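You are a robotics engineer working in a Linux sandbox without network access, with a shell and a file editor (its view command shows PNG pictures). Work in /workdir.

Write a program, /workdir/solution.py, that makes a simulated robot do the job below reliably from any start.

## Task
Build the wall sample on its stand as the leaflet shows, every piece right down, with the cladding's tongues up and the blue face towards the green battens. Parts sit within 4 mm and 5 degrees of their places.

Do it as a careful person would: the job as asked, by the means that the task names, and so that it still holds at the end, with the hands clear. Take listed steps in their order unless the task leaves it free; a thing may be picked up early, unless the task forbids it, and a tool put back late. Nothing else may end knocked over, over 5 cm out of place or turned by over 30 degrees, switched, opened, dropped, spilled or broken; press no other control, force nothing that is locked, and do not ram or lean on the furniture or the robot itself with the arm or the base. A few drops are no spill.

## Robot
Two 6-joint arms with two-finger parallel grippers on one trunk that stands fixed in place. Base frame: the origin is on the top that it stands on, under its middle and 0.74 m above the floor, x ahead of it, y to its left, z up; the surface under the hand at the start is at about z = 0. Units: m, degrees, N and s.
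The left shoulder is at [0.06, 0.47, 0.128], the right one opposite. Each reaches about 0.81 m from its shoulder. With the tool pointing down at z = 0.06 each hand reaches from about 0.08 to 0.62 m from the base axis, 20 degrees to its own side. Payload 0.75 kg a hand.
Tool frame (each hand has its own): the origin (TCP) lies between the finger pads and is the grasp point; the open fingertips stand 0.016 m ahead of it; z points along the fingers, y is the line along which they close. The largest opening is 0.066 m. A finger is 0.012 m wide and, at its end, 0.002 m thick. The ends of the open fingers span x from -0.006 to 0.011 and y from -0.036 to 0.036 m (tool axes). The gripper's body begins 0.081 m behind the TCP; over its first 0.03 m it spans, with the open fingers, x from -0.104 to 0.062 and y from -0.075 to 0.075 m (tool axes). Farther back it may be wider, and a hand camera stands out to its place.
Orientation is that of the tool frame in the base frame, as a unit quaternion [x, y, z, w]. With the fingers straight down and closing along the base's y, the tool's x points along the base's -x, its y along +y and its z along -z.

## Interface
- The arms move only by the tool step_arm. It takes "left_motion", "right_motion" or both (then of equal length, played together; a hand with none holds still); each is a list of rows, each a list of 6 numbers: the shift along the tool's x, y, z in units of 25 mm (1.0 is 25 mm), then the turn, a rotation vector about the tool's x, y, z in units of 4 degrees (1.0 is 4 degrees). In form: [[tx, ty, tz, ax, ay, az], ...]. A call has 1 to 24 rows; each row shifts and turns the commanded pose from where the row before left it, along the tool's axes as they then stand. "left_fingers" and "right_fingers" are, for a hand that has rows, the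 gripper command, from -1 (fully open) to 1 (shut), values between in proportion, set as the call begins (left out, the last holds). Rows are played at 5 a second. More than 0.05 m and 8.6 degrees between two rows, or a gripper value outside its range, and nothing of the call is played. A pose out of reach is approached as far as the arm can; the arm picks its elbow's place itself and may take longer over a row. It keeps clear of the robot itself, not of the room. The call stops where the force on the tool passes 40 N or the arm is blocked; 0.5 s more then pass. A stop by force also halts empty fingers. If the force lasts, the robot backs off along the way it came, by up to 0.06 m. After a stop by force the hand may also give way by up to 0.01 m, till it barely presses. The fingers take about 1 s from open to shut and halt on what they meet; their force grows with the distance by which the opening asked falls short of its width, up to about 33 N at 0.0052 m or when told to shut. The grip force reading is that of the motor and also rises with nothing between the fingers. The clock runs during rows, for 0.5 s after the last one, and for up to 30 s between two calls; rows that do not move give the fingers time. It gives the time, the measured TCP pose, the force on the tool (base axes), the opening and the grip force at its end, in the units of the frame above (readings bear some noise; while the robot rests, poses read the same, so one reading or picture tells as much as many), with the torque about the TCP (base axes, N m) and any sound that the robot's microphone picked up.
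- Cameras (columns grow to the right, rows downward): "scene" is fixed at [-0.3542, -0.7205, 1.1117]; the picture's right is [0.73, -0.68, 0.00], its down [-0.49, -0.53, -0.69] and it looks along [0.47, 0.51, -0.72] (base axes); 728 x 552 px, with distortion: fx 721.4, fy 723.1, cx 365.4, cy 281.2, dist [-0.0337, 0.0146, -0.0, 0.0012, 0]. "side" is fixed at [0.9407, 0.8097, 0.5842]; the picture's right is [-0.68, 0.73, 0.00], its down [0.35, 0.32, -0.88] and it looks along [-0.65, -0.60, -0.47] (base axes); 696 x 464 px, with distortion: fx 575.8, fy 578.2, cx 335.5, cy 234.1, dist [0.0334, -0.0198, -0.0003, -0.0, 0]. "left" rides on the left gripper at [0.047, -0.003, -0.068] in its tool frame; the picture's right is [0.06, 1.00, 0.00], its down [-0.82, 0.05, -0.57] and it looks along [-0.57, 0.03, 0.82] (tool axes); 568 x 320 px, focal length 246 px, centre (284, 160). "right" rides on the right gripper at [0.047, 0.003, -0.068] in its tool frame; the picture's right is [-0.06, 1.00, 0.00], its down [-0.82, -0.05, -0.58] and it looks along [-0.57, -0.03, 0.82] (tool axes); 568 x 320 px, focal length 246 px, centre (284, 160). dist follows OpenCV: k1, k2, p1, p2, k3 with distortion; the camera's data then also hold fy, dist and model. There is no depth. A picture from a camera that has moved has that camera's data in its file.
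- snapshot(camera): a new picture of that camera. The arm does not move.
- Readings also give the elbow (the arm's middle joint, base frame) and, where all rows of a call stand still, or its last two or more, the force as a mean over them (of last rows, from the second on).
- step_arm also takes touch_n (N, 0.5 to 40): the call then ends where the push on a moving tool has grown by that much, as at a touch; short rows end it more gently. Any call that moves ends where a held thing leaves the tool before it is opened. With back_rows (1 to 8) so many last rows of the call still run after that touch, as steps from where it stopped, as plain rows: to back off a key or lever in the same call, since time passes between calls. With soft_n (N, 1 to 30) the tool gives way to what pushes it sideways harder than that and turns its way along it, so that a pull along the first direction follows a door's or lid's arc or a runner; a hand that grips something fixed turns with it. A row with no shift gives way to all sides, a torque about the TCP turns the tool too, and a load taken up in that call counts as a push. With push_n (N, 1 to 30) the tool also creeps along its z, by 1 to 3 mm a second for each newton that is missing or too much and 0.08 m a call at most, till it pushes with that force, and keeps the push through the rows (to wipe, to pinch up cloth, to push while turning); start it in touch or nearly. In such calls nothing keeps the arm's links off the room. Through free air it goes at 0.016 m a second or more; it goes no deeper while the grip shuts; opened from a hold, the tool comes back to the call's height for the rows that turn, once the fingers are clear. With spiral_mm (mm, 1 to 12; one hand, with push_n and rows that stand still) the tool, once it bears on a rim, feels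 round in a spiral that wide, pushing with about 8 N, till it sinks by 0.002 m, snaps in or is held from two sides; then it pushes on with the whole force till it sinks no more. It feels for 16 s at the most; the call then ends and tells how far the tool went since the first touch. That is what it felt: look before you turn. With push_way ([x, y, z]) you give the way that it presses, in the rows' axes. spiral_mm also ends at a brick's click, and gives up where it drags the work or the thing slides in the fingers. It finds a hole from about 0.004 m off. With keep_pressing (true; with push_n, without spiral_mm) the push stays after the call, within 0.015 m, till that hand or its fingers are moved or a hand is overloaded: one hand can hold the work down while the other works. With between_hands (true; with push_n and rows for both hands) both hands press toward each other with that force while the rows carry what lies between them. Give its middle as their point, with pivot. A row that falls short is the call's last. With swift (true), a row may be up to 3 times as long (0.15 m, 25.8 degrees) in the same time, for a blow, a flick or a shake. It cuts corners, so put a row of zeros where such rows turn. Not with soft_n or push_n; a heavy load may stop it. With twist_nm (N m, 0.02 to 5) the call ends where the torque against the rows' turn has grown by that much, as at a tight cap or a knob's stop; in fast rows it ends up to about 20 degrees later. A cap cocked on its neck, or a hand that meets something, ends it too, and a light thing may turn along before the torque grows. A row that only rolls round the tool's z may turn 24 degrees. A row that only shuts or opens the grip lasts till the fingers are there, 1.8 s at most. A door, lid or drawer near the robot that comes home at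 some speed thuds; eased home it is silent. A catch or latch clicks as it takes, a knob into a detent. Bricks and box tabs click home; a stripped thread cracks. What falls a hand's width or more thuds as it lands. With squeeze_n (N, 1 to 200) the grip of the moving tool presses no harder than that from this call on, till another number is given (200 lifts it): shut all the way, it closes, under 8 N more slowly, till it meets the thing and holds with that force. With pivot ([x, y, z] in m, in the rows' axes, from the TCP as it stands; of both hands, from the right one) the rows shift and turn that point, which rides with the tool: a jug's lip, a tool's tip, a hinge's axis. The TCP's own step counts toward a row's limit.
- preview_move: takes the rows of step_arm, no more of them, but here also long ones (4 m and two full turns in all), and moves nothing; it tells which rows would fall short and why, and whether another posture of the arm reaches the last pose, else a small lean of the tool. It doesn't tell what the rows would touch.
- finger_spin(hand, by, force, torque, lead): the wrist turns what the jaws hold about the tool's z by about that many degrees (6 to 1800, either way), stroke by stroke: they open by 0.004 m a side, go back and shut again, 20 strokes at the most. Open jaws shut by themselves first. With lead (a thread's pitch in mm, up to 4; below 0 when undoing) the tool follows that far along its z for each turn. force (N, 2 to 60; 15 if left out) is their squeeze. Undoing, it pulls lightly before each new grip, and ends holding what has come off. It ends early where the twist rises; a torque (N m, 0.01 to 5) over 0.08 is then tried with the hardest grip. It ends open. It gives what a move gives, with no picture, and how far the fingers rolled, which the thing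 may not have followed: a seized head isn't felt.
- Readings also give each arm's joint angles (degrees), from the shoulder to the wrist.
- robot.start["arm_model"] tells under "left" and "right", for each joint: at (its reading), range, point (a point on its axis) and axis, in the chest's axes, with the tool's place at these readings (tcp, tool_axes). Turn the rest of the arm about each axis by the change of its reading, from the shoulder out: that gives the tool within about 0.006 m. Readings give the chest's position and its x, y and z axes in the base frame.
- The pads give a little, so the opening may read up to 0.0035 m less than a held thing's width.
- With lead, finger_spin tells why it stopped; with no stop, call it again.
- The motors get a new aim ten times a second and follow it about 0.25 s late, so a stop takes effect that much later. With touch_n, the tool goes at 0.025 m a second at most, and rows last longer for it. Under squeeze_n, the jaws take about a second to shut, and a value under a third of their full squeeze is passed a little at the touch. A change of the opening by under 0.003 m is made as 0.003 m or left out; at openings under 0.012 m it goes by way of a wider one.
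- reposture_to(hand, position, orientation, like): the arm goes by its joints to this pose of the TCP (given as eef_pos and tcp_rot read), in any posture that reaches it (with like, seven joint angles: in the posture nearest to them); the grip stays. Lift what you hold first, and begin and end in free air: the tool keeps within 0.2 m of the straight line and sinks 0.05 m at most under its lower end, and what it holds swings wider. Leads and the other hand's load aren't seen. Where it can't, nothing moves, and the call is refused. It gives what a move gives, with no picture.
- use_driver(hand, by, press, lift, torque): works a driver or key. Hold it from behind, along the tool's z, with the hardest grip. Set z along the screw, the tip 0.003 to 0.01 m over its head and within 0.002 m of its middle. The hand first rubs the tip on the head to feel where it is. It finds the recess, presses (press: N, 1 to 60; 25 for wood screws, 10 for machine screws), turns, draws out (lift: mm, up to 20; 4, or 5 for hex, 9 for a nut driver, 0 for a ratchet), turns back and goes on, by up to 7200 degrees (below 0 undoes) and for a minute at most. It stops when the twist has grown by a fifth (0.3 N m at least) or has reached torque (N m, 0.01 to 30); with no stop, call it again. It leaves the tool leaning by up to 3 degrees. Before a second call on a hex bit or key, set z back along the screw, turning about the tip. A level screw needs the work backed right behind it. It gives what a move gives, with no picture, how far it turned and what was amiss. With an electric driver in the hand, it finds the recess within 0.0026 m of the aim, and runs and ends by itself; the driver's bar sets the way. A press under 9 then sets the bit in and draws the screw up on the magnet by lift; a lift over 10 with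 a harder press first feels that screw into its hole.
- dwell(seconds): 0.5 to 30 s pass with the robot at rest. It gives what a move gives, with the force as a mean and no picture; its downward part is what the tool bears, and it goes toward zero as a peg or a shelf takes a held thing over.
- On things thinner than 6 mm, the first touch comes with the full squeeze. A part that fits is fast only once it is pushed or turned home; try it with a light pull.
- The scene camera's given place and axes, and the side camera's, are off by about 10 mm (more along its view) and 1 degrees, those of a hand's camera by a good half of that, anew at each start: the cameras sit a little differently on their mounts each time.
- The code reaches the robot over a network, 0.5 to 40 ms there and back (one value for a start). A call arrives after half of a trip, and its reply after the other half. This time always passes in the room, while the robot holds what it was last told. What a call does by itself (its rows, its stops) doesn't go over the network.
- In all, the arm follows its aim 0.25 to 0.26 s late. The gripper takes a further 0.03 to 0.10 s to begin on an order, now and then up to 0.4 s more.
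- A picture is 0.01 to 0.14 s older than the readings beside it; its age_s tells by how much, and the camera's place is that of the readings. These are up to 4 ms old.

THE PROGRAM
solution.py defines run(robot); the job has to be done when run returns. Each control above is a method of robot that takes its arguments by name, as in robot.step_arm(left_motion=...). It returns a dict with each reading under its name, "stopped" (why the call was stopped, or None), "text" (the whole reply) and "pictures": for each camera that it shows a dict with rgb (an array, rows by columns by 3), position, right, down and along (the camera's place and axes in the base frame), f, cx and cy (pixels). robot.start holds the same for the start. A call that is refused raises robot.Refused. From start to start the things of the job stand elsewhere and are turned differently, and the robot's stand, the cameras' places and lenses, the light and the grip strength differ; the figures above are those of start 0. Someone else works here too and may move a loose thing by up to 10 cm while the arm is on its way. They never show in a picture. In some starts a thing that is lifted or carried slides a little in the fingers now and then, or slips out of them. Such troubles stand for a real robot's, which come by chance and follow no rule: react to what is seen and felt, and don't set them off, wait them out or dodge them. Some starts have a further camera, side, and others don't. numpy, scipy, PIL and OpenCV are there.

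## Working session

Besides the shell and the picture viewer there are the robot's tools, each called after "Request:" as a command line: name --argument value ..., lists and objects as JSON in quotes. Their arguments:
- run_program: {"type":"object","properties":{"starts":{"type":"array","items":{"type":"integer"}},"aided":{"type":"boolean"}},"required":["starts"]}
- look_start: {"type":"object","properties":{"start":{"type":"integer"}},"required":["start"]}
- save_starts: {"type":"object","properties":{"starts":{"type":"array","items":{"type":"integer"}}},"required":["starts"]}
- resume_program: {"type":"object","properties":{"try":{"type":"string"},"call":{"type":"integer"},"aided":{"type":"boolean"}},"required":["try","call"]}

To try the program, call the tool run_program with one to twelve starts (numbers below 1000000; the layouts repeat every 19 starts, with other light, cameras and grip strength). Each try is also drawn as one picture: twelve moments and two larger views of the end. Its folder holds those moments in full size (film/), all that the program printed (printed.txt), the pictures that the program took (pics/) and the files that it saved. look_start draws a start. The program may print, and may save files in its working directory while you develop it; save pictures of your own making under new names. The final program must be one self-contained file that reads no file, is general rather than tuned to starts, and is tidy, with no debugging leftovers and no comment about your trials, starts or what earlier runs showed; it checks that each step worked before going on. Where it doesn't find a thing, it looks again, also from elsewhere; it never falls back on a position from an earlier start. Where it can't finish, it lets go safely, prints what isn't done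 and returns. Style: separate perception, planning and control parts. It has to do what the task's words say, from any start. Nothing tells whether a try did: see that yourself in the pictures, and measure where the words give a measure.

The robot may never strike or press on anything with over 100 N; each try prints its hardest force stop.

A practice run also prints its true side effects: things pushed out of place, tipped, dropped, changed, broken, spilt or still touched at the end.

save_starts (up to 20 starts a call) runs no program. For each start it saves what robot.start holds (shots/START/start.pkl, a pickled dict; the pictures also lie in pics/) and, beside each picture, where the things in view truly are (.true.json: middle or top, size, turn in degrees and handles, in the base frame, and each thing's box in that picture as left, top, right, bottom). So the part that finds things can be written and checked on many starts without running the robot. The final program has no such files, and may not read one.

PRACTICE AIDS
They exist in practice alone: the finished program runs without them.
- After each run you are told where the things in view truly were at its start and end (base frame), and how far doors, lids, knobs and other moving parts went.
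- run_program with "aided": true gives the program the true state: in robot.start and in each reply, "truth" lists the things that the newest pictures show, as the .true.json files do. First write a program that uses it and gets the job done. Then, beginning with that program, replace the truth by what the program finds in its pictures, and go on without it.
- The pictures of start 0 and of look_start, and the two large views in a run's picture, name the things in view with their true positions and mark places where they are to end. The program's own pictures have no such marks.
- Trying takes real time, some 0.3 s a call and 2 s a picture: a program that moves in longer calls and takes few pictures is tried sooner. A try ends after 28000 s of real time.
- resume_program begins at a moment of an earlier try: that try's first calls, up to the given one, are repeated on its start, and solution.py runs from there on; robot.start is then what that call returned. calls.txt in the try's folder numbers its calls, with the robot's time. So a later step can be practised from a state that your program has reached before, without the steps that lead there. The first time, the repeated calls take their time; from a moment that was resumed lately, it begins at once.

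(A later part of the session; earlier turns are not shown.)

```bash
cd /workdir; cat src/35_edges.py src/40_search.py
```

```text
# ---- Pictures and edges --------------------------------------------------------------

FINGER_OUTLINE = np.array([(x, y, z) for x0, x1, thick, z in ((-6.5, 8.5, 3, 17), (-23, 23, 19, -32), (-29, 29, 26, -50))
                           for x in (x0, x1) for y in (-0.3, thick)]) * MM
SAMPLE_SPACING = 8


class View:
    """A hand camera's picture, with the postures that both arms had when it was taken."""

    def __init__(self, picture, arm, other):
        self.arm, self.opening = arm, arm.opening
        self.q = joint_angles(arm.shoulder, camera_pose(picture) @ inverse(arm.nominal_mount))
        self.robot = Boxes.join([other.boxes().grown(0.003), other.foot(), arm.foot(), arm.links(), MAST])
        self.lens = np.array([[picture["f"], 0, picture["cx"] - 0.5],
                              [0, picture.get("fy", picture["f"]), picture["cy"] - 0.5], [0, 0, 1]])
        rgb = picture["rgb"]
        if "dist" in picture:
            rgb = cv2.undistort(rgb, self.lens, np.array(picture["dist"], float))
        self.image = cv2.GaussianBlur(rgb.astype(np.float32) / 255, (0, 0), 0.5)
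        self.refresh()

    def refresh(self):
        """Takes on the present calibration."""
        mount = self.arm.camera_mount()
        self.camera = self.arm.pose(self.q) @ mount
        covered = np.zeros(self.image.shape[:2], np.uint8)
        for side in (-1, 1):
            finger = (FINGER_OUTLINE + [0, self.opening / 2, 0]) * [1, side, 1]
            cv2.fillConvexPoly(covered, cv2.convexHull(self.pixels(transform(inverse(mount), finger)).astype(np.int32)), 1)
        self.usable = cv2.dilate(covered, np.ones((9, 9), np.uint8), borderType=cv2.BORDER_CONSTANT, borderValue=1) == 0

    def jacobian(self):
        result = self.arm.jacobian(self.q)
        result[:, self.arm.mount] = adjoint(self.arm.pose(self.q) @ self.arm.camera_mount())
        return result

    def pixels(self, local):
        return (local / np.maximum(local[:, 2:], 0.005)) @ self.lens[:2].T

    def locate(self, points, occluders):
        """Pixels of points in the base frame, and which of them are in plain sight."""
        pixels = self.pixels(transform(inverse(self.camera), points))
        columns, rows = np.clip(pixels.round(), 0, np.array(self.usable.shape[::-1]) - 1).astype(int).T
        seen = self.usable[rows, columns] & ((points - self.camera[:3, 3]) @ self.camera[:3, 2] > 0.02)
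        if seen.any():
            seen[seen] = ~Boxes.join([occluders, self.robot]).hide(self.camera[:3, 3], points[seen])
        return pixels, seen

    def share_seen(self, kind, pose, occluders):
        """How much of a thing is in sight, weighted by its nearness."""
        return self.locate(transform(pose, kind.skin), occluders)[1].mean() / norm(kind.centre(pose) - self.camera[:3, 3])

    def shades_at(self, points, occluders):
        pixels, seen = self.locate(points, occluders)
        columns, rows = pixels[seen].round().astype(int).T
        return shades(self.image[rows, columns]), seen

    def clear_of_robot(self):
        """The pixels that show neither fingers nor the rest of the robot."""
        covered = np.zeros(self.image.shape[:2], np.uint8)
        for corners in transform(inverse(self.camera), self.robot.corners()):
            if corners[:, 2].min() > 0.01:
                cv2.fillConvexPoly(covered, cv2.convexHull(self.pixels(corners).astype(np.int32)), 1)
        return self.usable & (covered == 0)


@dataclass
class EdgeSamples:
    """Short pieces of a thing's edges as a view should show them."""
    pixels: np.ndarray
    along: np.ndarray   # half of each piece, in pixels
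    normal: np.ndarray  # one step across it: a pixel, or more from so near that the model's flaws show
    slope: np.ndarray   # steps across the edge for a small motion of the thing, in its own axes
    weight: np.ndarray  # inverse variance of a piece that is found


def edge_samples(view, kind, pose, occluders):
    eye = transform(inverse(pose), view.camera[None, :3, 3])[0]
    rays = kind.edges - eye
    depth, focal = norm(rays), view.lens[0, 0]
    angle = norm(rays[:, 0] / depth[:, :1] - rays[:, 1] / depth[:, 1:])
    count = np.minimum(np.round(angle * focal / SAMPLE_SPACING), 40).astype(int)
    edge = np.repeat(np.arange(len(count)), count)
    share = (np.arange(len(edge)) - (np.cumsum(count) - count)[edge] + np.array([[0.15], [0.85]])) / count[edge]
    share = share * depth[edge, 0] / (share * depth[edge, 0] + (1 - share) * depth[edge, 1])
    ends = kind.edges[edge, 0] + share[..., None] * (kind.edges[edge, 1] - kind.edges[edge, 0])

    solid = Boxes.join([occluders, kind.core.at(pose)]).grown(-0.3 * MM)
    pixels, seen = view.locate(transform(pose, ends.reshape(-1, 3)), solid)
    seen = seen.reshape(2, -1).all(0)
    pixels, points, edge = pixels.reshape(2, -1, 2)[:, seen], ends.mean(0)[seen], edge[seen]
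    along, pixels = (pixels[1] - pixels[0]) / 2, pixels.mean(0)
    tangent = along / norm(along)[:, None]
    normal = tangent[:, ::-1] * [-1, 1]

    to_camera = inverse(view.camera) @ pose
    local = transform(to_camera, points)
    push = focal / local[:, 2:] * np.c_[normal, -(normal * local[:, :2]).sum(1) / local[:, 2]] @ to_camera[:3, :3]

    step = np.maximum(0.5 * MM * norm(push), 1)[:, None]
    push /= step
    across, lengthwise = (np.abs(axis @ pixels.T - (axis * pixels).sum(1)[:, None]) for axis in (normal / step, tangent))
    crowded = ((across < 2.5) & (lengthwise < 0.75 * SAMPLE_SPACING) & (np.abs(tangent @ tangent.T) > 0.9)
               & (edge[:, None] != edge)).any(1)
    shared = 0.2 ** 2 + (0.3 * MM * norm(push)) ** 2 + 0.6 ** 2 * crowded
    weight = 1 / (0.3 ** 2 + shared * np.bincount(edge, minlength=1)[edge])
    return EdgeSamples(pixels, along, normal * step, np.c_[push, np.cross(points, push)], weight)


def edge_peaks(image, samples, radius):
    """For each sample, the offsets across it at which the picture has its clearest edges, and their clarity."""
    steps = np.arange(-radius - 1, radius + 2)
    grid = (samples.pixels[:, None, None] + steps[:, None, None] * samples.normal[:, None, None]
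            + np.linspace(-1, 1, 5)[:, None] * samples.along[:, None, None]).astype(np.float32)
    profile = cv2.remap(image, grid.reshape(len(grid), -1, 2), None, cv2.INTER_LINEAR, borderMode=cv2.BORDER_REPLICATE)
    profile = np.ascontiguousarray(profile.reshape(len(grid), len(steps), 5, 3).transpose(2, 3, 0, 1)).mean(0)
    step = np.sqrt(np.square(profile[..., 2:] - profile[..., :-2]).sum(0))
    contrast = step / ((profile[..., 2:] + profile[..., :-2]).mean(0) / 2 + 0.15)
    before, after = np.roll(step, 1, 1), np.roll(step, -1, 1)
    peak = (step > before) & (step >= after)
    peak[:, [0, -1]] = False
    fraction = np.clip(0.5 * (after - before) / np.maximum(2 * step - after - before, 1e-6), -0.5, 0.5)
    clarity = peak * contrast ** 2 / (contrast ** 2 + 0.18 ** 2)
    clearest = np.arange(len(grid))[:, None], np.argsort(-clarity, 1)[:, :3 + radius // 4]
    return (steps[1:-1] + fraction)[clearest].astype(np.float32), clarity[clearest]


def nearest_peaks(offsets, clarity, expected, width):
    """The peak that best fits each expected offset (..., n), and how well it does."""
    merit = np.log(clarity + 1e-9) - np.square(offsets - expected[..., None].astype(np.float32)) / (2 * width ** 2)
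    best = merit.argmax(-1)
    return offsets[np.arange(len(offsets)), best], np.exp(np.take_along_axis(merit, best[..., None], -1)[..., 0])


def best_motion(slope, offsets, clarity, weight, rng):
    """The motion that lays most samples on edges, in units of the prior's spread."""
    radius = int(np.abs(offsets).max()) + 6
    reach = np.linalg.svd(slope, compute_uv=False) / np.sqrt(len(slope))
    tries = rng.normal(size=(int(min(40 * np.prod(np.maximum(reach / 1.2, 1)), 12000)), 6))
    tries[0] = 0
    if len(tries) > 40:
        some = np.arange(0, len(slope), 1 + len(slope) // 250)
        field = nearest_peaks(offsets[some], clarity[some], np.arange(-radius, radius + 1)[:, None], 2.2)[1]
        cells = np.clip(np.rint(tries @ slope[some].T).astype(int) + radius, 0, 2 * radius)
        tries = tries[np.argsort(0.5 * (tries ** 2).sum(1) - field[cells, np.arange(len(some))].sum(1))[:40]]
    motions = tries[:40 if reach[0] > 1.2 else 6]
    for width in (2.5, 1.8, 1.3, 1.0, 1.0):
        found, merit = nearest_peaks(offsets, clarity, motions @ slope.T, width)
        pull = (merit * weight / width ** 2)[..., None] * slope
        motions = np.linalg.solve(slope.T @ pull + np.eye(6), (found[:, None] @ pull).swapaxes(1, 2))[..., 0]
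    return motions[np.argmax(merit.sum(1) - (motions ** 2).sum(1))]


@dataclass
class Fit:
    """A pose that lays a thing's edges on those of pictures."""
    pose: np.ndarray
    count: int = 0                  # edge samples in sight
    quality: float = 0.0            # how well they lie on edges, from 0 to 1
    information: np.ndarray = None  # normal equations for a motion in the thing's own axes
    gradient: np.ndarray = None


def fit_pose(views, kind, expected, cov, occluders, rng):
    """Searches around the expected pose, as far as its covariance (in its own axes) allows."""
    values, axes = np.linalg.eigh(cov)
    root = axes * np.sqrt(np.maximum(values, 1e-12))
    pose = expected
    for scale in (1.0, 0.2, 0.0):
        sampled = [(view, edge_samples(view, kind, pose, occluders)) for view in views]
        sampled = [(view, samples) for view, samples in sampled if len(samples.weight)]
        if sum(len(samples.weight) for _, samples in sampled) < 8:
            return Fit(expected)
        slope = np.concatenate([samples.slope for _, samples in sampled])
        weight = np.concatenate([samples.weight for _, samples in sampled])
        radius = int(min(4 + 2.5 * scale * np.percentile(norm(slope @ root), 90), 44))
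        offsets, clarity = map(np.concatenate, zip(*[edge_peaks(view.image, samples, radius) for view, samples in sampled]))
        if scale == 1:
            pose = pose @ pose_of(root @ best_motion(slope @ root, offsets, clarity, weight, rng))
        elif scale:
            prior, motion = np.linalg.solve(root, vector_of(inverse(pose) @ expected)), np.zeros(6)
            for width in (2.0, 1.4, 1.0, 1.0):
                found, merit = nearest_peaks(offsets, clarity, slope @ root @ motion, width)
                pull = (merit * weight)[:, None] * slope @ root
                motion = np.linalg.solve(pull.T @ slope @ root + np.eye(6), pull.T @ found + prior)
            pose = pose @ pose_of(root @ motion)
    found, merit = nearest_peaks(offsets, clarity, np.zeros(len(weight)), 1.0)
    pull = (merit * weight)[:, None] * slope
    return Fit(pose, len(merit), merit.mean(), pull.T @ slope, pull.T @ found)


def relative_jacobian(view, body):
    """The body's motion against the camera, in the body's axes, for a change of each uncertain number."""
    return adjoint(inverse(body.pose())) @ (body.jacobian() - view.jacobian())


def absorb(belief, view, body, fit):
    """Iterated Kalman update with the pose that the fit gives the body relative to the camera."""
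    seen, prior = inverse(view.camera) @ fit.pose, belief.mean.copy()
    for _ in range(3):
        slope = relative_jacobian(view, body)
        camera = view.arm.pose(view.q) @ view.arm.camera_mount()
        miss = vector_of(inverse(camera @ seen) @ body.pose()) + slope @ (prior - belief.mean)
        gain = belief.cov @ slope.T @ np.linalg.inv(np.eye(6) + fit.information @ slope @ belief.cov @ slope.T)
        belief.mean = prior + gain @ (fit.gradient - fit.information @ miss)
    belief.cov -= gain @ fit.information @ slope @ belief.cov
    belief.cov = (belief.cov + belief.cov.T) / 2
    view.refresh()


# ---- Colours and the search for things -----------------------------------------------

# Warmth, greenness and brightness of each colour against the table's (logarithms): means, then spreads.
PALETTE = np.array([[0.00, 0.000, -0.05, 0.06, 0.03, 0.35], [0.08, -0.01, -0.80, 0.12, 0.04, 0.45],
                    [0.25, 0.005, -0.05, 0.11, 0.04, 0.90], [0.48, 0.020, -0.10, 0.20, 0.05, 0.90],
                    [0.80, 0.000, -0.50, 0.24, 0.05, 0.90], [0.66, 0.135, -0.25, 0.18, 0.05, 0.90],
                    [0.54, 0.145, -0.50, 0.22, 0.07, 0.90], [0.80, 0.060, -0.70, 0.18, 0.05, 1.00],
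                    [-0.84, -0.01, -0.65, 0.40, 0.10, 1.00]], np.float32)
CORNER, CELL, GRID = np.array([-0.1, -0.74]), 0.004, (215, 370)
LAYERS = np.array([6, 16, 28, 42, 60, 85, 108, 132, 150, 168, 195, 235]) * MM


def shades(rgb):
    red, green, blue = np.moveaxis(np.log(rgb + 0.02), -1, 0)
    return np.stack([red - blue, green - (red + blue) / 2, (red + green + blue) / 3], -1)


def table_shade(views):
    """The commonest shade in the places where these views should show the table."""
    points = np.mgrid[0:0.5:0.02, -0.6:0.6:0.02, 0:1].reshape(3, -1).T
    samples = np.concatenate([view.shades_at(points, MAST)[0] for view in views])
    centre = np.median(samples[samples[:, 0] < np.median(samples[:, 0])], 0)
    for _ in range(5):
        centre = np.median(samples[(np.abs(samples - centre) < [0.08, 0.04, 0.5]).all(1)], 0)
    return centre


def likeness(shade, colour):
    """From 0 to 1: how much shades, taken against the table's, look like a colour."""
    return np.exp(-0.5 * sum(np.square((shade[..., i] - PALETTE[colour, i]) / PALETTE[colour, 3 + i]) for i in range(3)))


def colour_match(views, kind, pose, occluders):
    """Of the thing's faces in sight: the number of points, their likeness to it, and the share of bare table."""
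    points, colours = transform(pose, kind.skin), kind.skin_colours
    solid = Boxes.join([occluders, kind.boxes.at(pose)])
    sampled = [view.shades_at(points, solid) for view in views]
    shade = np.concatenate([shade - view.arm.table_shade for view, (shade, _) in zip(views, sampled)])
    colours = np.concatenate([colours[seen] for _, seen in sampled])
    alike, count = likeness(shade, colours), max(len(shade), 1)
    return len(shade), alike.sum() / count, np.maximum(likeness(shade, TABLE) - alike, 0).sum() / count


class Volume:
    """For cells in layers over the table: how the pixels that they fall on look, as a mean over views."""

    def __init__(self, views):
        total = np.zeros((len(LAYERS), *GRID, len(PALETTE) + 1), np.float32)
        rows, columns = np.ogrid[:GRID[0], :GRID[1]]
        for view in views:
            shade = shades(cv2.blur(view.image, (2, 2))) - view.arm.table_shade
            sheet = np.dstack([likeness(shade, colour) for colour in range(len(PALETTE))] + [np.ones(shade.shape[:2], np.float32)])
            sheet[~view.clear_of_robot()] = 0
            for layer, height in enumerate(LAYERS):
                plane = inverse(view.camera)[:3] @ [[0, CELL, CORNER[0]], [CELL, 0, CORNER[1]], [0, 0, height], [0, 0, 1]]
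                warped = cv2.warpPerspective(sheet, view.lens @ plane, GRID[::-1], flags=cv2.INTER_NEAREST | cv2.WARP_INVERSE_MAP)
                warped[plane[2, 0] * columns + plane[2, 1] * rows + plane[2, 2] < 0.03] = 0
                total[layer] += warped
        mean = np.moveaxis(total[..., :-1] / (total[..., -1:] + 0.5), -1, 0)
        self.empty = np.minimum(mean[TABLE] / 0.6, 1)
        self.solid = np.ascontiguousarray(mean - 2 * mean[TABLE])

    def table_top(self):
        """The outline of the cells that show bare table."""
        bare = cv2.erode((self.empty[0] > 0.9).astype(np.uint8), np.ones((5, 5), np.uint8))
        count, labels, sizes, _ = cv2.connectedComponentsWithStats(bare)
        cells = np.argwhere(bare & (sizes[labels, cv2.CC_STAT_AREA] > 300))
        return cv2.convexHull((CORNER + cells * CELL).astype(np.float32))

    def take(self, boxes):
        """Marks the cells inside these boxes as explained."""
        corners = (boxes.corners().reshape(-1, 3)[:, :2] - CORNER) / CELL
        low, high = np.clip([corners.min(0), corners.max(0) + 1], 0, GRID).astype(int)
        layers, rows, columns = np.mgrid[:len(LAYERS), low[0]:high[0], low[1]:high[1]].reshape(3, -1)
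        inside = boxes.distance(np.c_[CORNER + np.c_[rows, columns] * CELL, LAYERS[layers]]) < 0
        self.solid[:, layers[inside], rows[inside], columns[inside]] = -0.5

    def candidates(self, kind, rest, area, rng):
        """Peaks (score, pose) within an outline for a thing lying this way: its colours inside, table around it."""
        boxes = kind.solid.at(rest)
        reach = int(norm(boxes.corners()[..., :2]).max() / CELL) + 6
        layers, count = (len(LAYERS), 80) if kind.grips else (3, 160)  # large things show best near the table
        cells = np.mgrid[:layers, -reach:reach + 1, -reach:reach + 1].reshape(3, -1)
        points = np.c_[cells[1] * CELL, cells[2] * CELL, LAYERS[cells[0]]]
        distances = np.array([boxes[[i]].distance(points) for i in range(len(boxes.halves))])
        colours, distance = kind.colours.take(distances.argmin(0), mode="clip"), distances.min(0)
        inside = rng.permutation(np.flatnonzero(distance < -0.001))[:count]
        around = rng.permutation(np.flatnonzero((distance > 0.004) & (distance < 0.016)))[:count]
        pad = ((0, 0), (reach, reach), (reach, reach))
        solid, empty = {c: np.pad(self.solid[c], pad) for c in kind.colours}, np.pad(self.empty, pad)
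        terms = ([(solid[colours[i]][cells[0, i]], 1 / len(inside)) for i in inside]
                 + [(empty[cells[0, i]], 0.6 / len(around)) for i in around])

        yaws = np.arange(0, np.pi if kind.same(HALF_TURN @ rest, rest) else 2 * np.pi, 7.5 * DEG)
        scores = np.zeros((len(yaws), *GRID), np.float32)
        for score, yaw in zip(scores, yaws):
            offsets = np.rint(transform(turn(Z, yaw), points[np.r_[inside, around]])[:, :2] / CELL).astype(int) + reach
            for (layer, weight), (row, column) in zip(terms, np.clip(offsets, 0, 2 * reach)):
                cv2.scaleAdd(layer[row:row + GRID[0], column:column + GRID[1]], weight, score, score)

        allowed = np.zeros(GRID, np.uint8)
        cv2.fillConvexPoly(allowed, ((area[:, 0] - CORNER) / CELL)[:, ::-1].astype(np.int32), 1)
        best = scores.max(0)
        spots = np.argwhere((best == maximum_filter(best, 13)) & (best * allowed > 0.2))
        found = []
        for spot in spots[np.argsort(-best[tuple(spots.T)])[:4]]:
            low = np.maximum(spot - 6, 0)
            near = scores[:, low[0]:spot[0] + 7, low[1]:spot[1] + 7]
            by_yaw = near.max((1, 2))
            while by_yaw.max() > best[tuple(spot)] - 0.12:
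                yaw = by_yaw.argmax()
                cell = low + np.unravel_index(near[yaw].argmax(), near.shape[1:])
                found.append((by_yaw[yaw], shift([*CORNER + cell * CELL, 0]) @ turn(Z, yaws[yaw]) @ rest))
                by_yaw[np.arange(yaw - 2, yaw + 3) % len(yaws)] = -1
        return found
```

```bash
cd /workdir; cat src/45_scene.py src/50_plan.py
```

```text
# ---- The scene -----------------------------------------------------------------------

LOOSE_PARTS = [INSULATION, PLATE] + [STUD] * 2 + [BATTEN] * 2 + [CLADDING] * 3
FLAT, LEANING, ASKEW = spread([4, 4, 0.3], [0.15, 0.15, 4]), spread([4, 4, 0.8], [2, 2, 4]), spread(4, 4)
NUDGE, CREEP = spread([7, 7, 1], [1, 1, 5]), spread([0.4, 0.4, 0], [0, 0, 0.15])
GRIPPED, SLIP, WOBBLE = spread([2, 0.7, 2], [0.7, 2, 0.7]), spread([6, 0.5, 6], [0.5, 7, 0.5]), spread([0.4, 0.2, 0.4], [0.15, 0.4, 0.15])
GOOD_FIT = 0.4


class Scene:
    """What is known of the arms and the things, kept up to date from the hand cameras."""

    def __init__(self, start):
        self.belief, self.rng = Belief(), np.random.default_rng(0)
        self.arms = {hand: ArmModel(start, hand, self.belief) for hand in HANDS}
        self.bodies, self.lost = [], []
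        self.missing = [STAND, LEAFLET, RACK, *SHEETS, *LOOSE_PARTS]
        self.table = None

    def other(self, arm):
        return self.arms["left" if arm.hand == "right" else "right"]

    def all_of(self, kind):
        return [body for body in self.bodies if body.kind is kind]

    def on(self, carrier):
        return [body for body in self.bodies if body.carrier is carrier]

    def things(self, *left_out):
        return Boxes.join([MAST] + [body.boxes() for body in self.bodies if body not in left_out and body.carrier not in self.lost])

    def obstacles(self, arm):
        other = self.other(arm)
        return Boxes.join([self.things(*self.on(arm)), other.boxes(), other.foot()])

    def carried(self, arm):
        """The hand and what it holds, in the tool's axes."""
        return Boxes.join([hand_boxes(arm.opening)] + [body.kind.boxes.at(body.on_carrier()) for body in self.on(arm)])

    def lose(self, body):
        body.put(body.pose(), FLAT)
        self.bodies.remove(body)
        self.lost.append(body)
        self.missing.append(body.kind)

    # Tracking

    def track(self, view, body, extra=None):
        """Fits a body in one view, within what is known of it and an extra spread."""
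        slope = relative_jacobian(view, body)
        cov = slope @ self.belief.cov @ slope.T
        if extra is not None:
            axes = adjoint(inverse(body.rest))
            cov = cov + axes * extra ** 2 @ axes.T
        return fit_pose([view], body.kind, body.pose(), cov, self.things(body), self.rng)

    def observe(self, view, bodies, may_move=False):
        """Refines the poses of these bodies; gives the quality of the fit for each one that should be in sight."""
        view.arm.moved_to(view.q)
        view.refresh()
        qualities = {}
        for body in bodies:
            fit = self.track(view, body)
            if fit.count < 15:
                continue
            if may_move:
                doubt = SLIP if isinstance(body.carrier, ArmModel) else NUDGE
                moved = self.track(view, body, doubt)
                if moved.quality > GOOD_FIT and moved.quality > fit.quality + 0.04 + 3 / fit.count:
                    body.loosen(2 * doubt)
                    fit = moved
            if fit.quality > GOOD_FIT:
                absorb(self.belief, view, body, fit)
            qualities[body] = fit.quality
        return qualities

    def is_gone(self, view, body):
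        count, _, bare = colour_match([view], body.kind, body.pose(), self.things(body))
        return count >= 10 and bare > 0.4

    def check_table(self, view):
        """Follows the things on the table, and counts those as missing that are plainly not where they were."""
        for body, quality in self.observe(view, self.on(None), may_move=True).items():
            if quality < GOOD_FIT and self.is_gone(view, body):
                self.lose(body)

    def likeliest(self, views, kind, pose, margin, *left_out):
        """This pose, or a lookalike of it that fits better by the margin."""
        merit = self.fit(views, kind, pose, spread(1, 1), *left_out)[0]
        for _ in range(3 if kind in LOOSE_PARTS else 0):
            rival = max((self.fit(views, kind, other, spread(5, 4), *left_out) for other in kind.lookalikes(pose)), key=lambda fit: fit[0])
            if rival[0] < merit + margin:
                break
            merit, pose = rival
        return pose

    def reconsider(self, view, body):
        """Tells from close by whether a loose body lies as was thought, and corrects it if not."""
        pose = self.likeliest([view], body.kind, body.pose(), 0.1, body)
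        if not np.allclose(pose, body.pose()):
            body.put(pose, LEANING)

    def find_released(self, views, body, pose):
        """Finds a body that was let go at this pose or somewhere above it; gives the merit of the fit."""
        for view in views:
            self.observe(view, [body.carrier], may_move=True)
        heights = np.arange(0, max(body.pose()[2, 3] - pose[2, 3], 0) + 0.004, 0.008)
        fits = [self.fit(views, body.kind, raised(height) @ pose, spread([1, 1.5, 3], 1.2), body) for height in heights]
        merit, found = max(fits, key=lambda fit: fit[0])
        body.put(found, spread(1, 0.7), body.carrier)
        for view in views:
            self.observe(view, [body])
        return merit

    # Finding

    def calibrate(self, views):
        """Finds the stand while the arms are still uncalibrated, and calibrates them on it."""
        for arm in self.arms.values():
            arm.table_shade = table_shade([view for view in views if view.arm is arm])
        volume = Volume(views)
        trials = []
        for _, pose in sorted(volume.candidates(STAND, UPRIGHT, volume.table_top(), self.rng), key=lambda c: -c[0])[:8]:
            stand = Body(STAND, self.belief, pose, FLAT * [3, 3, 1, 1, 1, 1.5])
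            known = self.belief.mean.copy(), self.belief.cov.copy()
            order = sorted(views, key=lambda view: -view.share_seen(STAND, pose, MAST))
            quality = sum(q for view in order[:4] for q in self.observe(view, [stand]).values() if q > GOOD_FIT)
            trials.append((quality, stand.pose()))
            self.belief.mean, self.belief.cov = known
            self.belief.drop(stand.slot)
        quality, pose = max(trials, key=lambda trial: trial[0], default=(0, None))
        if quality > 3 * GOOD_FIT:
            stand = self.add(STAND, pose, FLAT)
            for view in sorted(views, key=lambda view: -view.share_seen(STAND, pose, MAST)):
                self.observe(view, [stand])

    def search(self, views):
        """Looks for the missing things in these views, the large ones first, and refines those found."""
        for view in views:
            view.refresh()
        volume, before = Volume(views), list(self.bodies)
        if self.table is None:
            self.table = volume.table_top()
        for group in ([STAND, LEAFLET, RACK], SHEETS, LOOSE_PARTS):
            for thorough in (False, True):
                for body in self.bodies:
                    volume.take(body.boxes())
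                found = [(*self.fit(self.best_views(views, kind, pose), kind, pose, sigma), handicap, kind)
                         for kind in dict.fromkeys(group) if kind in self.missing
                         for pose, sigma, handicap in self.proposals(kind, volume, thorough)]
                for merit, pose, _, kind in sorted(found, key=lambda match: match[2] - match[0]):
                    needed = 0.15 if not kind.grips else 0.3 if thorough else 0.42
                    clear = kind.boxes.at(pose).gap(self.things(*self.all_of(RACK))) > -0.006
                    if kind in self.missing and merit > needed and clear:
                        self.add(kind, *self.settled(kind, pose, views))
        for view in views:
            self.observe(view, [body for body in self.bodies if body not in before])

    def proposals(self, kind, volume, thorough):
        """(pose, spread, handicap) for the likely places of a thing; a thorough search has it propped up as well."""
        peaks = [peak for rest in kind.rests for peak in volume.candidates(kind, rest, self.table, self.rng)]
        if kind is LEAFLET:
            peaks = [(score, pose) for score, pose in peaks if pose[:2, 1] @ pose[:2, 3] > 0]
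        peaks.sort(key=lambda peak: -peak[0])
        yaw = np.clip(0.6 / norm(kind.boxes.halves[0]), 2.5, 9)
        for score, pose in peaks[:12 * self.missing.count(kind)]:
            handicap = 0 if kind.grips else peaks[0][0] - score
            if score > peaks[0][0] - 0.35:
                yield pose, spread([5, 5, 2], [2, 2, yaw]) if kind.grips else spread([7, 7, 1], [0.3, 0.3, yaw]), handicap
                if thorough and kind.grips:
                    yield from ((propped, spread(7, [5, 5, 8]), 0.02) for propped in kind.propped(pose))
        stances = (UPRIGHT, HALF_TURN, turn(Y, 0.13), turn(Y, -0.13))
        places = [slot @ stance for slot in RACK_SLOTS for stance in stances] if kind in SHEETS else RACK_POCKETS if kind is BATTEN else []
        for rack in self.all_of(RACK):
            yield from ((rack.pose() @ place, spread([2, 2, 0.5], 1), 0) for place in places)

    def best_views(self, views, kind, pose):
        things = self.things()
        return sorted(views, key=lambda view: -view.share_seen(kind, pose, things))[:6]

    def fit(self, views, kind, pose, sigma, *left_out):
        """The pose near this one that fits the edges best, with its merit by edges and colours."""
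        axes, things = adjoint(inverse(pose) @ kind.footing(pose)), self.things(*left_out)
        fit = fit_pose(views, kind, pose, axes * sigma ** 2 @ axes.T, things, self.rng)
        _, alike, bare = colour_match(views, kind, fit.pose, things)
        return fit.quality * np.sqrt(alike) * min(1.2 - 2.5 * bare, 1) * min(fit.count / 60, 1), fit.pose

    def settled(self, kind, pose, views):
        """The pose and its spread: flat on the table, unless the views show it leaning or lying on something."""
        views, things = self.best_views(views, kind, pose), self.things()
        pose = self.likeliest(views, kind, pose, 0.02)
        merit, flat = self.fit(views, kind, kind.levelled(pose)[0], FLAT)
        choices = [(merit + 0.04 * (kind.boxes.at(flat).gap(things) > -0.004), kind.levelled(flat)[0], FLAT)]
        if kind.grips:
            bottom = kind.boxes.at(pose).bottom()
            for ground, sigma in ((0, LEANING), (RACK_FLOOR, LEANING), (max(bottom, RACK_FLOOR), ASKEW)):
                merit, found = self.fit(views, kind, raised(ground - bottom) @ pose, sigma)
                if kind.boxes.at(found).bottom() > -0.004:
                    choices.append((merit - 0.03 * (sigma is ASKEW), found, sigma))
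        return max(choices, key=lambda choice: choice[0])[1:]

    def add(self, kind, pose, sigma):
        body = next((body for body in self.lost if body.kind is kind), None) or Body(kind, self.belief, pose, sigma)
        body.put(pose, sigma)
        self.lost = [other for other in self.lost if other is not body]
        self.missing.remove(kind)
        self.bodies.append(body)
        return body


# ======================================================================================
# Planning
# ======================================================================================

@dataclass
class Place:
    """Where a part goes, and the stops on its way there, in the stand's axes and in millimetres.

    From the height `guided` down the stand holds it, so it can be let go there if the hand has no room lower.
    """
    kind: Kind
    stops: list
    guided: float = 0

    def pose(self):
        return shift(np.multiply(self.stops[-1], MM))

    def error(self, pose):
        """How far the part's middle is shifted and turned from this place."""
        middle = shift(self.kind.middle)
        return vector_of(inverse(self.pose() @ middle) @ pose @ middle)

    def ways(self):
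        """(cost, stops in metres) for the whole way and for those that end early."""
        x, y, z = self.stops[-1]
        early = [(8 + (height - z) / 8, [*self.stops[:-1], (x, y, height)]) for height in range(z + 10, self.guided + 1, 12)]
        return [(cost, np.multiply(stops, MM)) for cost, stops in [(0, self.stops), *early]]


# In the order of the leaflet's steps.
WALL = [Place(PLASTER, [(-82.4, 0, 62), (-82.4, 0, 39), (-82.4, 0, 12)], 22),
        Place(STRAND, [(-38, 0, 100), (-64, 0, 72), (-64.5, 0, 39), (-64.5, 0, 12)], 22),
        *[Place(CLADDING, [(74.2, 0, 182), (74.2, 0, 163), (74.2, 0, z)], 120) for z in (34, 74, 114)],
        *[Place(BATTEN, [(26, y, 84), (47.5, y, 39), (47.5, y, 12)], 22) for y in (-44.7, 44.7)],
        Place(FIBRE, [(0, 0, 100), (20, 0, 70), (20, 0, 39), (20, 0, 12)], 22),
        Place(INSULATION, [(-24, 0, 203), (-24, 0, 189), (-24, 0, 70), (-24, 0, 64)]),
        *[Place(STUD, [(-24, y * side, z) for y, z in ((60, 203), (60, 189), (60, 92), (53.5, 87), (53.5, 64))]) for side in (-1, 1)],
        Place(PLATE, [(-24, 0, 235), (-24, 0, 217), (-24, 0, 184)])]

TILTS = np.array([0] + [tilt * side for tilt in (7, 14, 21, 30, 45, 60, 75, 90) for side in (-1, 1)]) * DEG
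CLOSING = {X: turn(Z, np.pi / 2) @ UPSIDE_DOWN, Y: UPSIDE_DOWN, Z: turn(X, np.pi / 2)}
APPROACH = np.array([0, 0.015, 0.035, 0.06])
REGRASP_COST = 5.0


@dataclass
class Grasps:
    """Ways to hold a thing: tool poses in its axes, the widths between the pads, and how poor each hold is."""
    tools: np.ndarray
    widths: np.ndarray
    costs: np.ndarray

    def __getitem__(self, which):
        return Grasps(self.tools[which], self.widths[which], self.costs[which])


@cache
def grasps_of(kind):
    rows = []
    for order, (axis, width, points) in enumerate(kind.grips):
        tilts = np.arange(0, 360, 15) * DEG if axis == Z else TILTS
        for rank, point in enumerate(points):
            tools = (shift(np.multiply(point, MM)) @ CLOSING[axis] @ turn(Y, tilts)[:, None] @ [UPRIGHT, HALF_TURN]).reshape(-1, 4, 4)
            free = hand_boxes((width + 4) * MM).at(tools).gap(kind.boxes) > 0.0015
            rows += [(tool, width * MM, 0.3 * order + 0.8 * rank / len(points)) for tool in tools[free]]
    return Grasps(*map(np.array, zip(*rows)))


def pick_opening(width):
    return min(width + 0.016, FULL_OPENING)


def release_opening(width):
    return min(width + 0.007, FULL_OPENING)


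def backed_off(tools, distances):
    """Tool poses (..., distances, 4, 4) moved as nearly upward as the plane of the pads allows."""
    closing = tools[..., :3, 1]
    up = [0, 0, 1] - closing * closing[..., 2:]
    return shift((up / np.maximum(norm(up)[..., None], 0.1))[..., None, :] * np.c_[distances]) @ tools[..., None, :, :]


def swivelled(tools, angle):
    return shift(tools[..., :3, 3]) @ turn(Z, angle) @ shift(-tools[..., :3, 3]) @ tools


def posture_costs(arm, ways, spare=DEG):
    """How awkward each way (..., steps, 4, 4) of the tool is for the arm; infinite where it is out of reach."""
    q = arm.solve(ways)
    slack = arm.slack(q).min(-1)
    lean = np.arccos(np.clip(-ways[..., 0, 2, 2], -1, 1))
    cost = 2 * np.exp(-np.maximum(slack, 0) / (5 * DEG)) + (lean / (45 * DEG)) ** 2
    smooth = np.abs(np.diff(q, axis=-2)).max((-1, -2)) < 35 * DEG
    return np.where((slack > spare) & smooth & (np.abs(ways[..., 0, 2, 1]) < 0.45) & (lean < 100 * DEG), cost, np.inf)


def way_costs(arm, ways, openings, obstacles, least=0.001, spare=DEG):
    """posture_costs for ways (n, steps, 4, 4), raised for tight spots and infinite where the hand would touch."""
    costs = posture_costs(arm, ways, spare)
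    for opening in np.unique(openings[np.isfinite(costs)]):
        which = np.isfinite(costs) & (openings == opening)
        gaps = clearance(arm, arm.solve(ways[which]).reshape(-1, 6), hand_boxes(opening), obstacles)
        gaps = gaps.reshape(which.sum(), -1).min(1)
        costs[which] += np.where(gaps > least, 6 / (1 + np.exp(gaps / 0.002)) + 2 * np.exp(-gaps / 0.008), np.inf)
    return costs


def hold_costs(kind, poses, grasps):
    """Rises with the torque that the thing's weight has about the closing axis."""
    tools = poses @ grasps.tools
    lever = np.cross(kind.centre(poses) - tools[..., :3, 3], tools[..., :3, 1])[..., 2]
    return (lever * kind.volume / 7e-6) ** 2


@dataclass
class Move:
    """One hand's part of a transfer: how it takes the body and, unless that goes to the wall, where it sets it down."""
    cost: float
    arm: ArmModel
    body: Body
    twin: np.ndarray
    grasp: np.ndarray
    width: float
    swivel: float
    spot: np.ndarray = None

    def tool(self):
        return swivelled(self.body.pose() @ self.twin @ self.grasp, self.swivel)

    def opening(self):
        return FULL_OPENING if self.swivel else pick_opening(self.width)


class Planner:
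    """Finds which hand takes a part and how, by way of the table where one hold cannot do both ends."""

    def __init__(self, scene):
        self.scene = scene

    def next_move(self, place, bodies):
        """The first move of the best plan that brings one of these bodies to the place, or None."""
        grasps = grasps_of(place.kind)
        ends = self.ends(place, bodies)
        for swivels, least in (((0,), 0.001), ((0,), -0.005), ((15, -15, 27, -27, 38, -38), 0.001)):
            picks = [(pick, index) for body in bodies for arm in ends
                     for pick, index in self.picks(arm, body, grasps, np.multiply(swivels, DEG), least)]
            moves = [replace(pick, cost=pick.cost + ends[pick.arm][index]) for pick, index in picks]
            best = min(moves, key=lambda move: move.cost, default=None)
            if picks and best.cost > 2 * REGRASP_COST:
                moves += [move for body in bodies for move in self.regrasps([p for p, _ in picks if p.body is body], ends)]
                best = min(moves, key=lambda move: move.cost)
            if picks and np.isfinite(best.cost):
                return best
        return None

    def way_in(self, move, place):
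        """The stops on the best way to the place for the body as the hand really holds it, or None."""
        held = Grasps(inverse(move.body.on_carrier())[None], np.array([move.width]), 0)
        costs = self.insertions(move.arm, place, held, [move.body], -0.001, -0.5 * DEG)[:, 0]
        return place.ways()[costs.argmin()][1] if np.isfinite(costs.min()) else None

    def spot_for(self, move, place):
        """Where to set down the body as the hand really holds it, or None."""
        held = replace(move, cost=0, grasp=inverse(move.body.on_carrier()))
        if move.spot is not None:
            way = backed_off(move.spot @ held.grasp, APPROACH)[None]
            free = move.body.kind.boxes.at(move.spot).gap(self.scene.things(move.body)) > 0.01
            if free and np.isfinite(posture_costs(move.arm, way, -0.5 * DEG)):
                return move.spot
        return next((regrasp.spot for regrasp in self.regrasps([held], self.ends(place, [move.body]))), None)

    def push(self, body, pose):
        """The arm and the tool pose with which shut fingers best press the body down to this pose, or None."""
        high_end = np.sign(body.pose()[2, Y]) * (abs(body.pose()[2, Y]) > DEG) * 0.4 * body.kind.boxes.halves[-1, Y]
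        yaw, lean, roll = np.mgrid[0:360:30, 0:31:10, 0:360:30].reshape(3, -1) * DEG
        tools = pose @ shift([0, high_end, body.kind.height]) @ turn(Z, yaw) @ turn(Y, lean) @ turn(Z, roll) @ UPSIDE_DOWN @ raised(-0.016)
        ways = raised(np.linspace(0, body.pose()[2, 3] - pose[2, 3] + 0.025, 5)) @ tools[:, None]
        options = [(cost, arm, tool) for arm in self.scene.arms.values()
                   for cost, tool in zip(way_costs(arm, ways, np.zeros(len(ways)), self.scene.things(body)), tools)]
        cost, arm, tool = min(options, key=lambda option: option[0])
        return (arm, tool) if np.isfinite(cost) else None

    def ends(self, place, bodies):
        return {arm: self.insertions(arm, place, grasps_of(place.kind), bodies).min(0) for arm in self.scene.arms.values()}

    def insertions(self, arm, place, grasps, bodies, least=0.001, spare=DEG):
        """The cost of each way to the place (rows) with each grasp (columns)."""
        stand, obstacles = self.scene.all_of(STAND)[0].pose(), self.scene.things(*bodies)
        openings, rows = np.array([release_opening(width) for width in grasps.widths]), []
        for cost, stops in place.ways():
            legs = [stand @ shift(np.linspace(a, b, int(norm(b - a) / 0.02) + 2)) for a, b in zip(stops, stops[1:])]
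            tools = np.concatenate(legs)[::-1] @ grasps.tools[:, None]
            costs = cost + way_costs(arm, tools, openings, obstacles, least, spare)
            costs[~np.isfinite(posture_costs(arm, backed_off(tools[:, 0], APPROACH[:3]), spare))] = np.inf
            rows.append(costs + np.minimum(posture_costs(arm, backed_off(tools[:, -1], [0, 0.04, 0.08])), 3))
        return np.array(rows) + grasps.costs + hold_costs(place.kind, stand @ place.pose(), grasps)

    def picks(self, arm, body, grasps, swivels, least):
        """(move, index of its grasp) for each way in which the arm can take the body from where it lies."""
        obstacles = self.scene.things(body)
        for twin in body.kind.twins:
            pose = body.pose() @ twin
            for swivel in swivels:
                ways = backed_off(swivelled(pose @ grasps.tools, swivel), APPROACH)
                openings = np.array([FULL_OPENING if swivel else pick_opening(w) for w in grasps.widths])
                costs = way_costs(arm, ways, openings, Boxes.join([obstacles, body.boxes()]) if swivel else obstacles, least)
                costs += hold_costs(body.kind, pose, grasps) + abs(swivel) / (12 * DEG)
                for index in np.flatnonzero(np.isfinite(costs)):
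                    held = body.kind.boxes.at(ways[index, 0] @ inverse(grasps.tools[index]))
                    if not swivel or held.gap(obstacles) > 0.005:
                        yield Move(costs[index], arm, body, twin, grasps.tools[index], grasps.widths[index], swivel), index

    def spots(self, body, count):
        """Random poses in which the body could rest in a free part of the table, and how crowded each one is."""
        kind, rng = body.kind, self.scene.rng
        rests = [rest @ twin for rest in kind.rests for twin in kind.twins if kind not in SHEETS or rest is kind.rests[0]]
        places = np.c_[rng.uniform(0.1, 0.56, count), rng.uniform(-0.55, 0.55, count), np.zeros(count)]
        poses = shift(places) @ turn(Z, rng.uniform(0, 2 * np.pi, count)) @ np.array(rests)[rng.integers(len(rests), size=count)]
        room = kind.boxes.at(poses).gap(Boxes.join([self.scene.things(body), *[a.foot() for a in self.scene.arms.values()]]))
        inland = np.array([cv2.pointPolygonTest(self.scene.table, place[:2], True) for place in places])
        free = (room > 0.018) & (inland > 0.09)
        return poses[free], 4 * np.exp(-room[free] / 0.025)

    def regrasps(self, picks, ends):
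        """Moves to the table from where one more move reaches the wall; failing that, ones that stand the body up."""
        if not picks:
            return
        body, obstacles = picks[0].body, self.scene.things(picks[0].body)
        kind, grasps = body.kind, grasps_of(body.kind)
        spots, crowding = self.spots(body, 2500)
        picks = sorted(picks, key=lambda pick: pick.cost)
        picks = picks[:20] + picks[20::1 + len(picks) // 40]
        finals = [(arm, twin, index) for arm, costs in ends.items() for index in np.argsort(costs)[:16]
                  if np.isfinite(costs[index]) for twin in kind.twins]

        def costs_at(arm, poses, grasp, width, checked):
            ways = backed_off(poses @ grasp, APPROACH if checked else APPROACH[[0, -1]])
            reach = way_costs(arm, ways, np.full(len(ways), pick_opening(width)), obstacles, 0.003) if checked else posture_costs(arm, ways)
            return reach + hold_costs(kind, poses, Grasps(grasp, width, 0))

        for checked in (False, True):
            down = np.array([pick.cost + costs_at(pick.arm, spots, pick.grasp, pick.width, checked) for pick in picks])
            onward = np.min([ends[arm][i] + costs_at(arm, spots @ twin, grasps.tools[i], grasps.widths[i], checked)
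                             for arm, twin, i in finals] + [np.full(len(spots), np.inf)], 0)
            stepping_stone = 40 + 10 * (np.abs(spots[:, 2, 2]) < 0.5) + 40 * norm(spots[:, :2, 3] - [0.35, 0])
            total = down.min(0) + np.minimum(onward, stepping_stone) + crowding + REGRASP_COST * (2 if kind in SHEETS else 1)
            best = np.argsort(total)[:60]
            spots, crowding = spots[best], crowding[best]
        if len(best) and np.isfinite(total[best[0]]):
            yield replace(picks[down[:, best[0]].argmin()], cost=total[best[0]], spot=spots[0])
```

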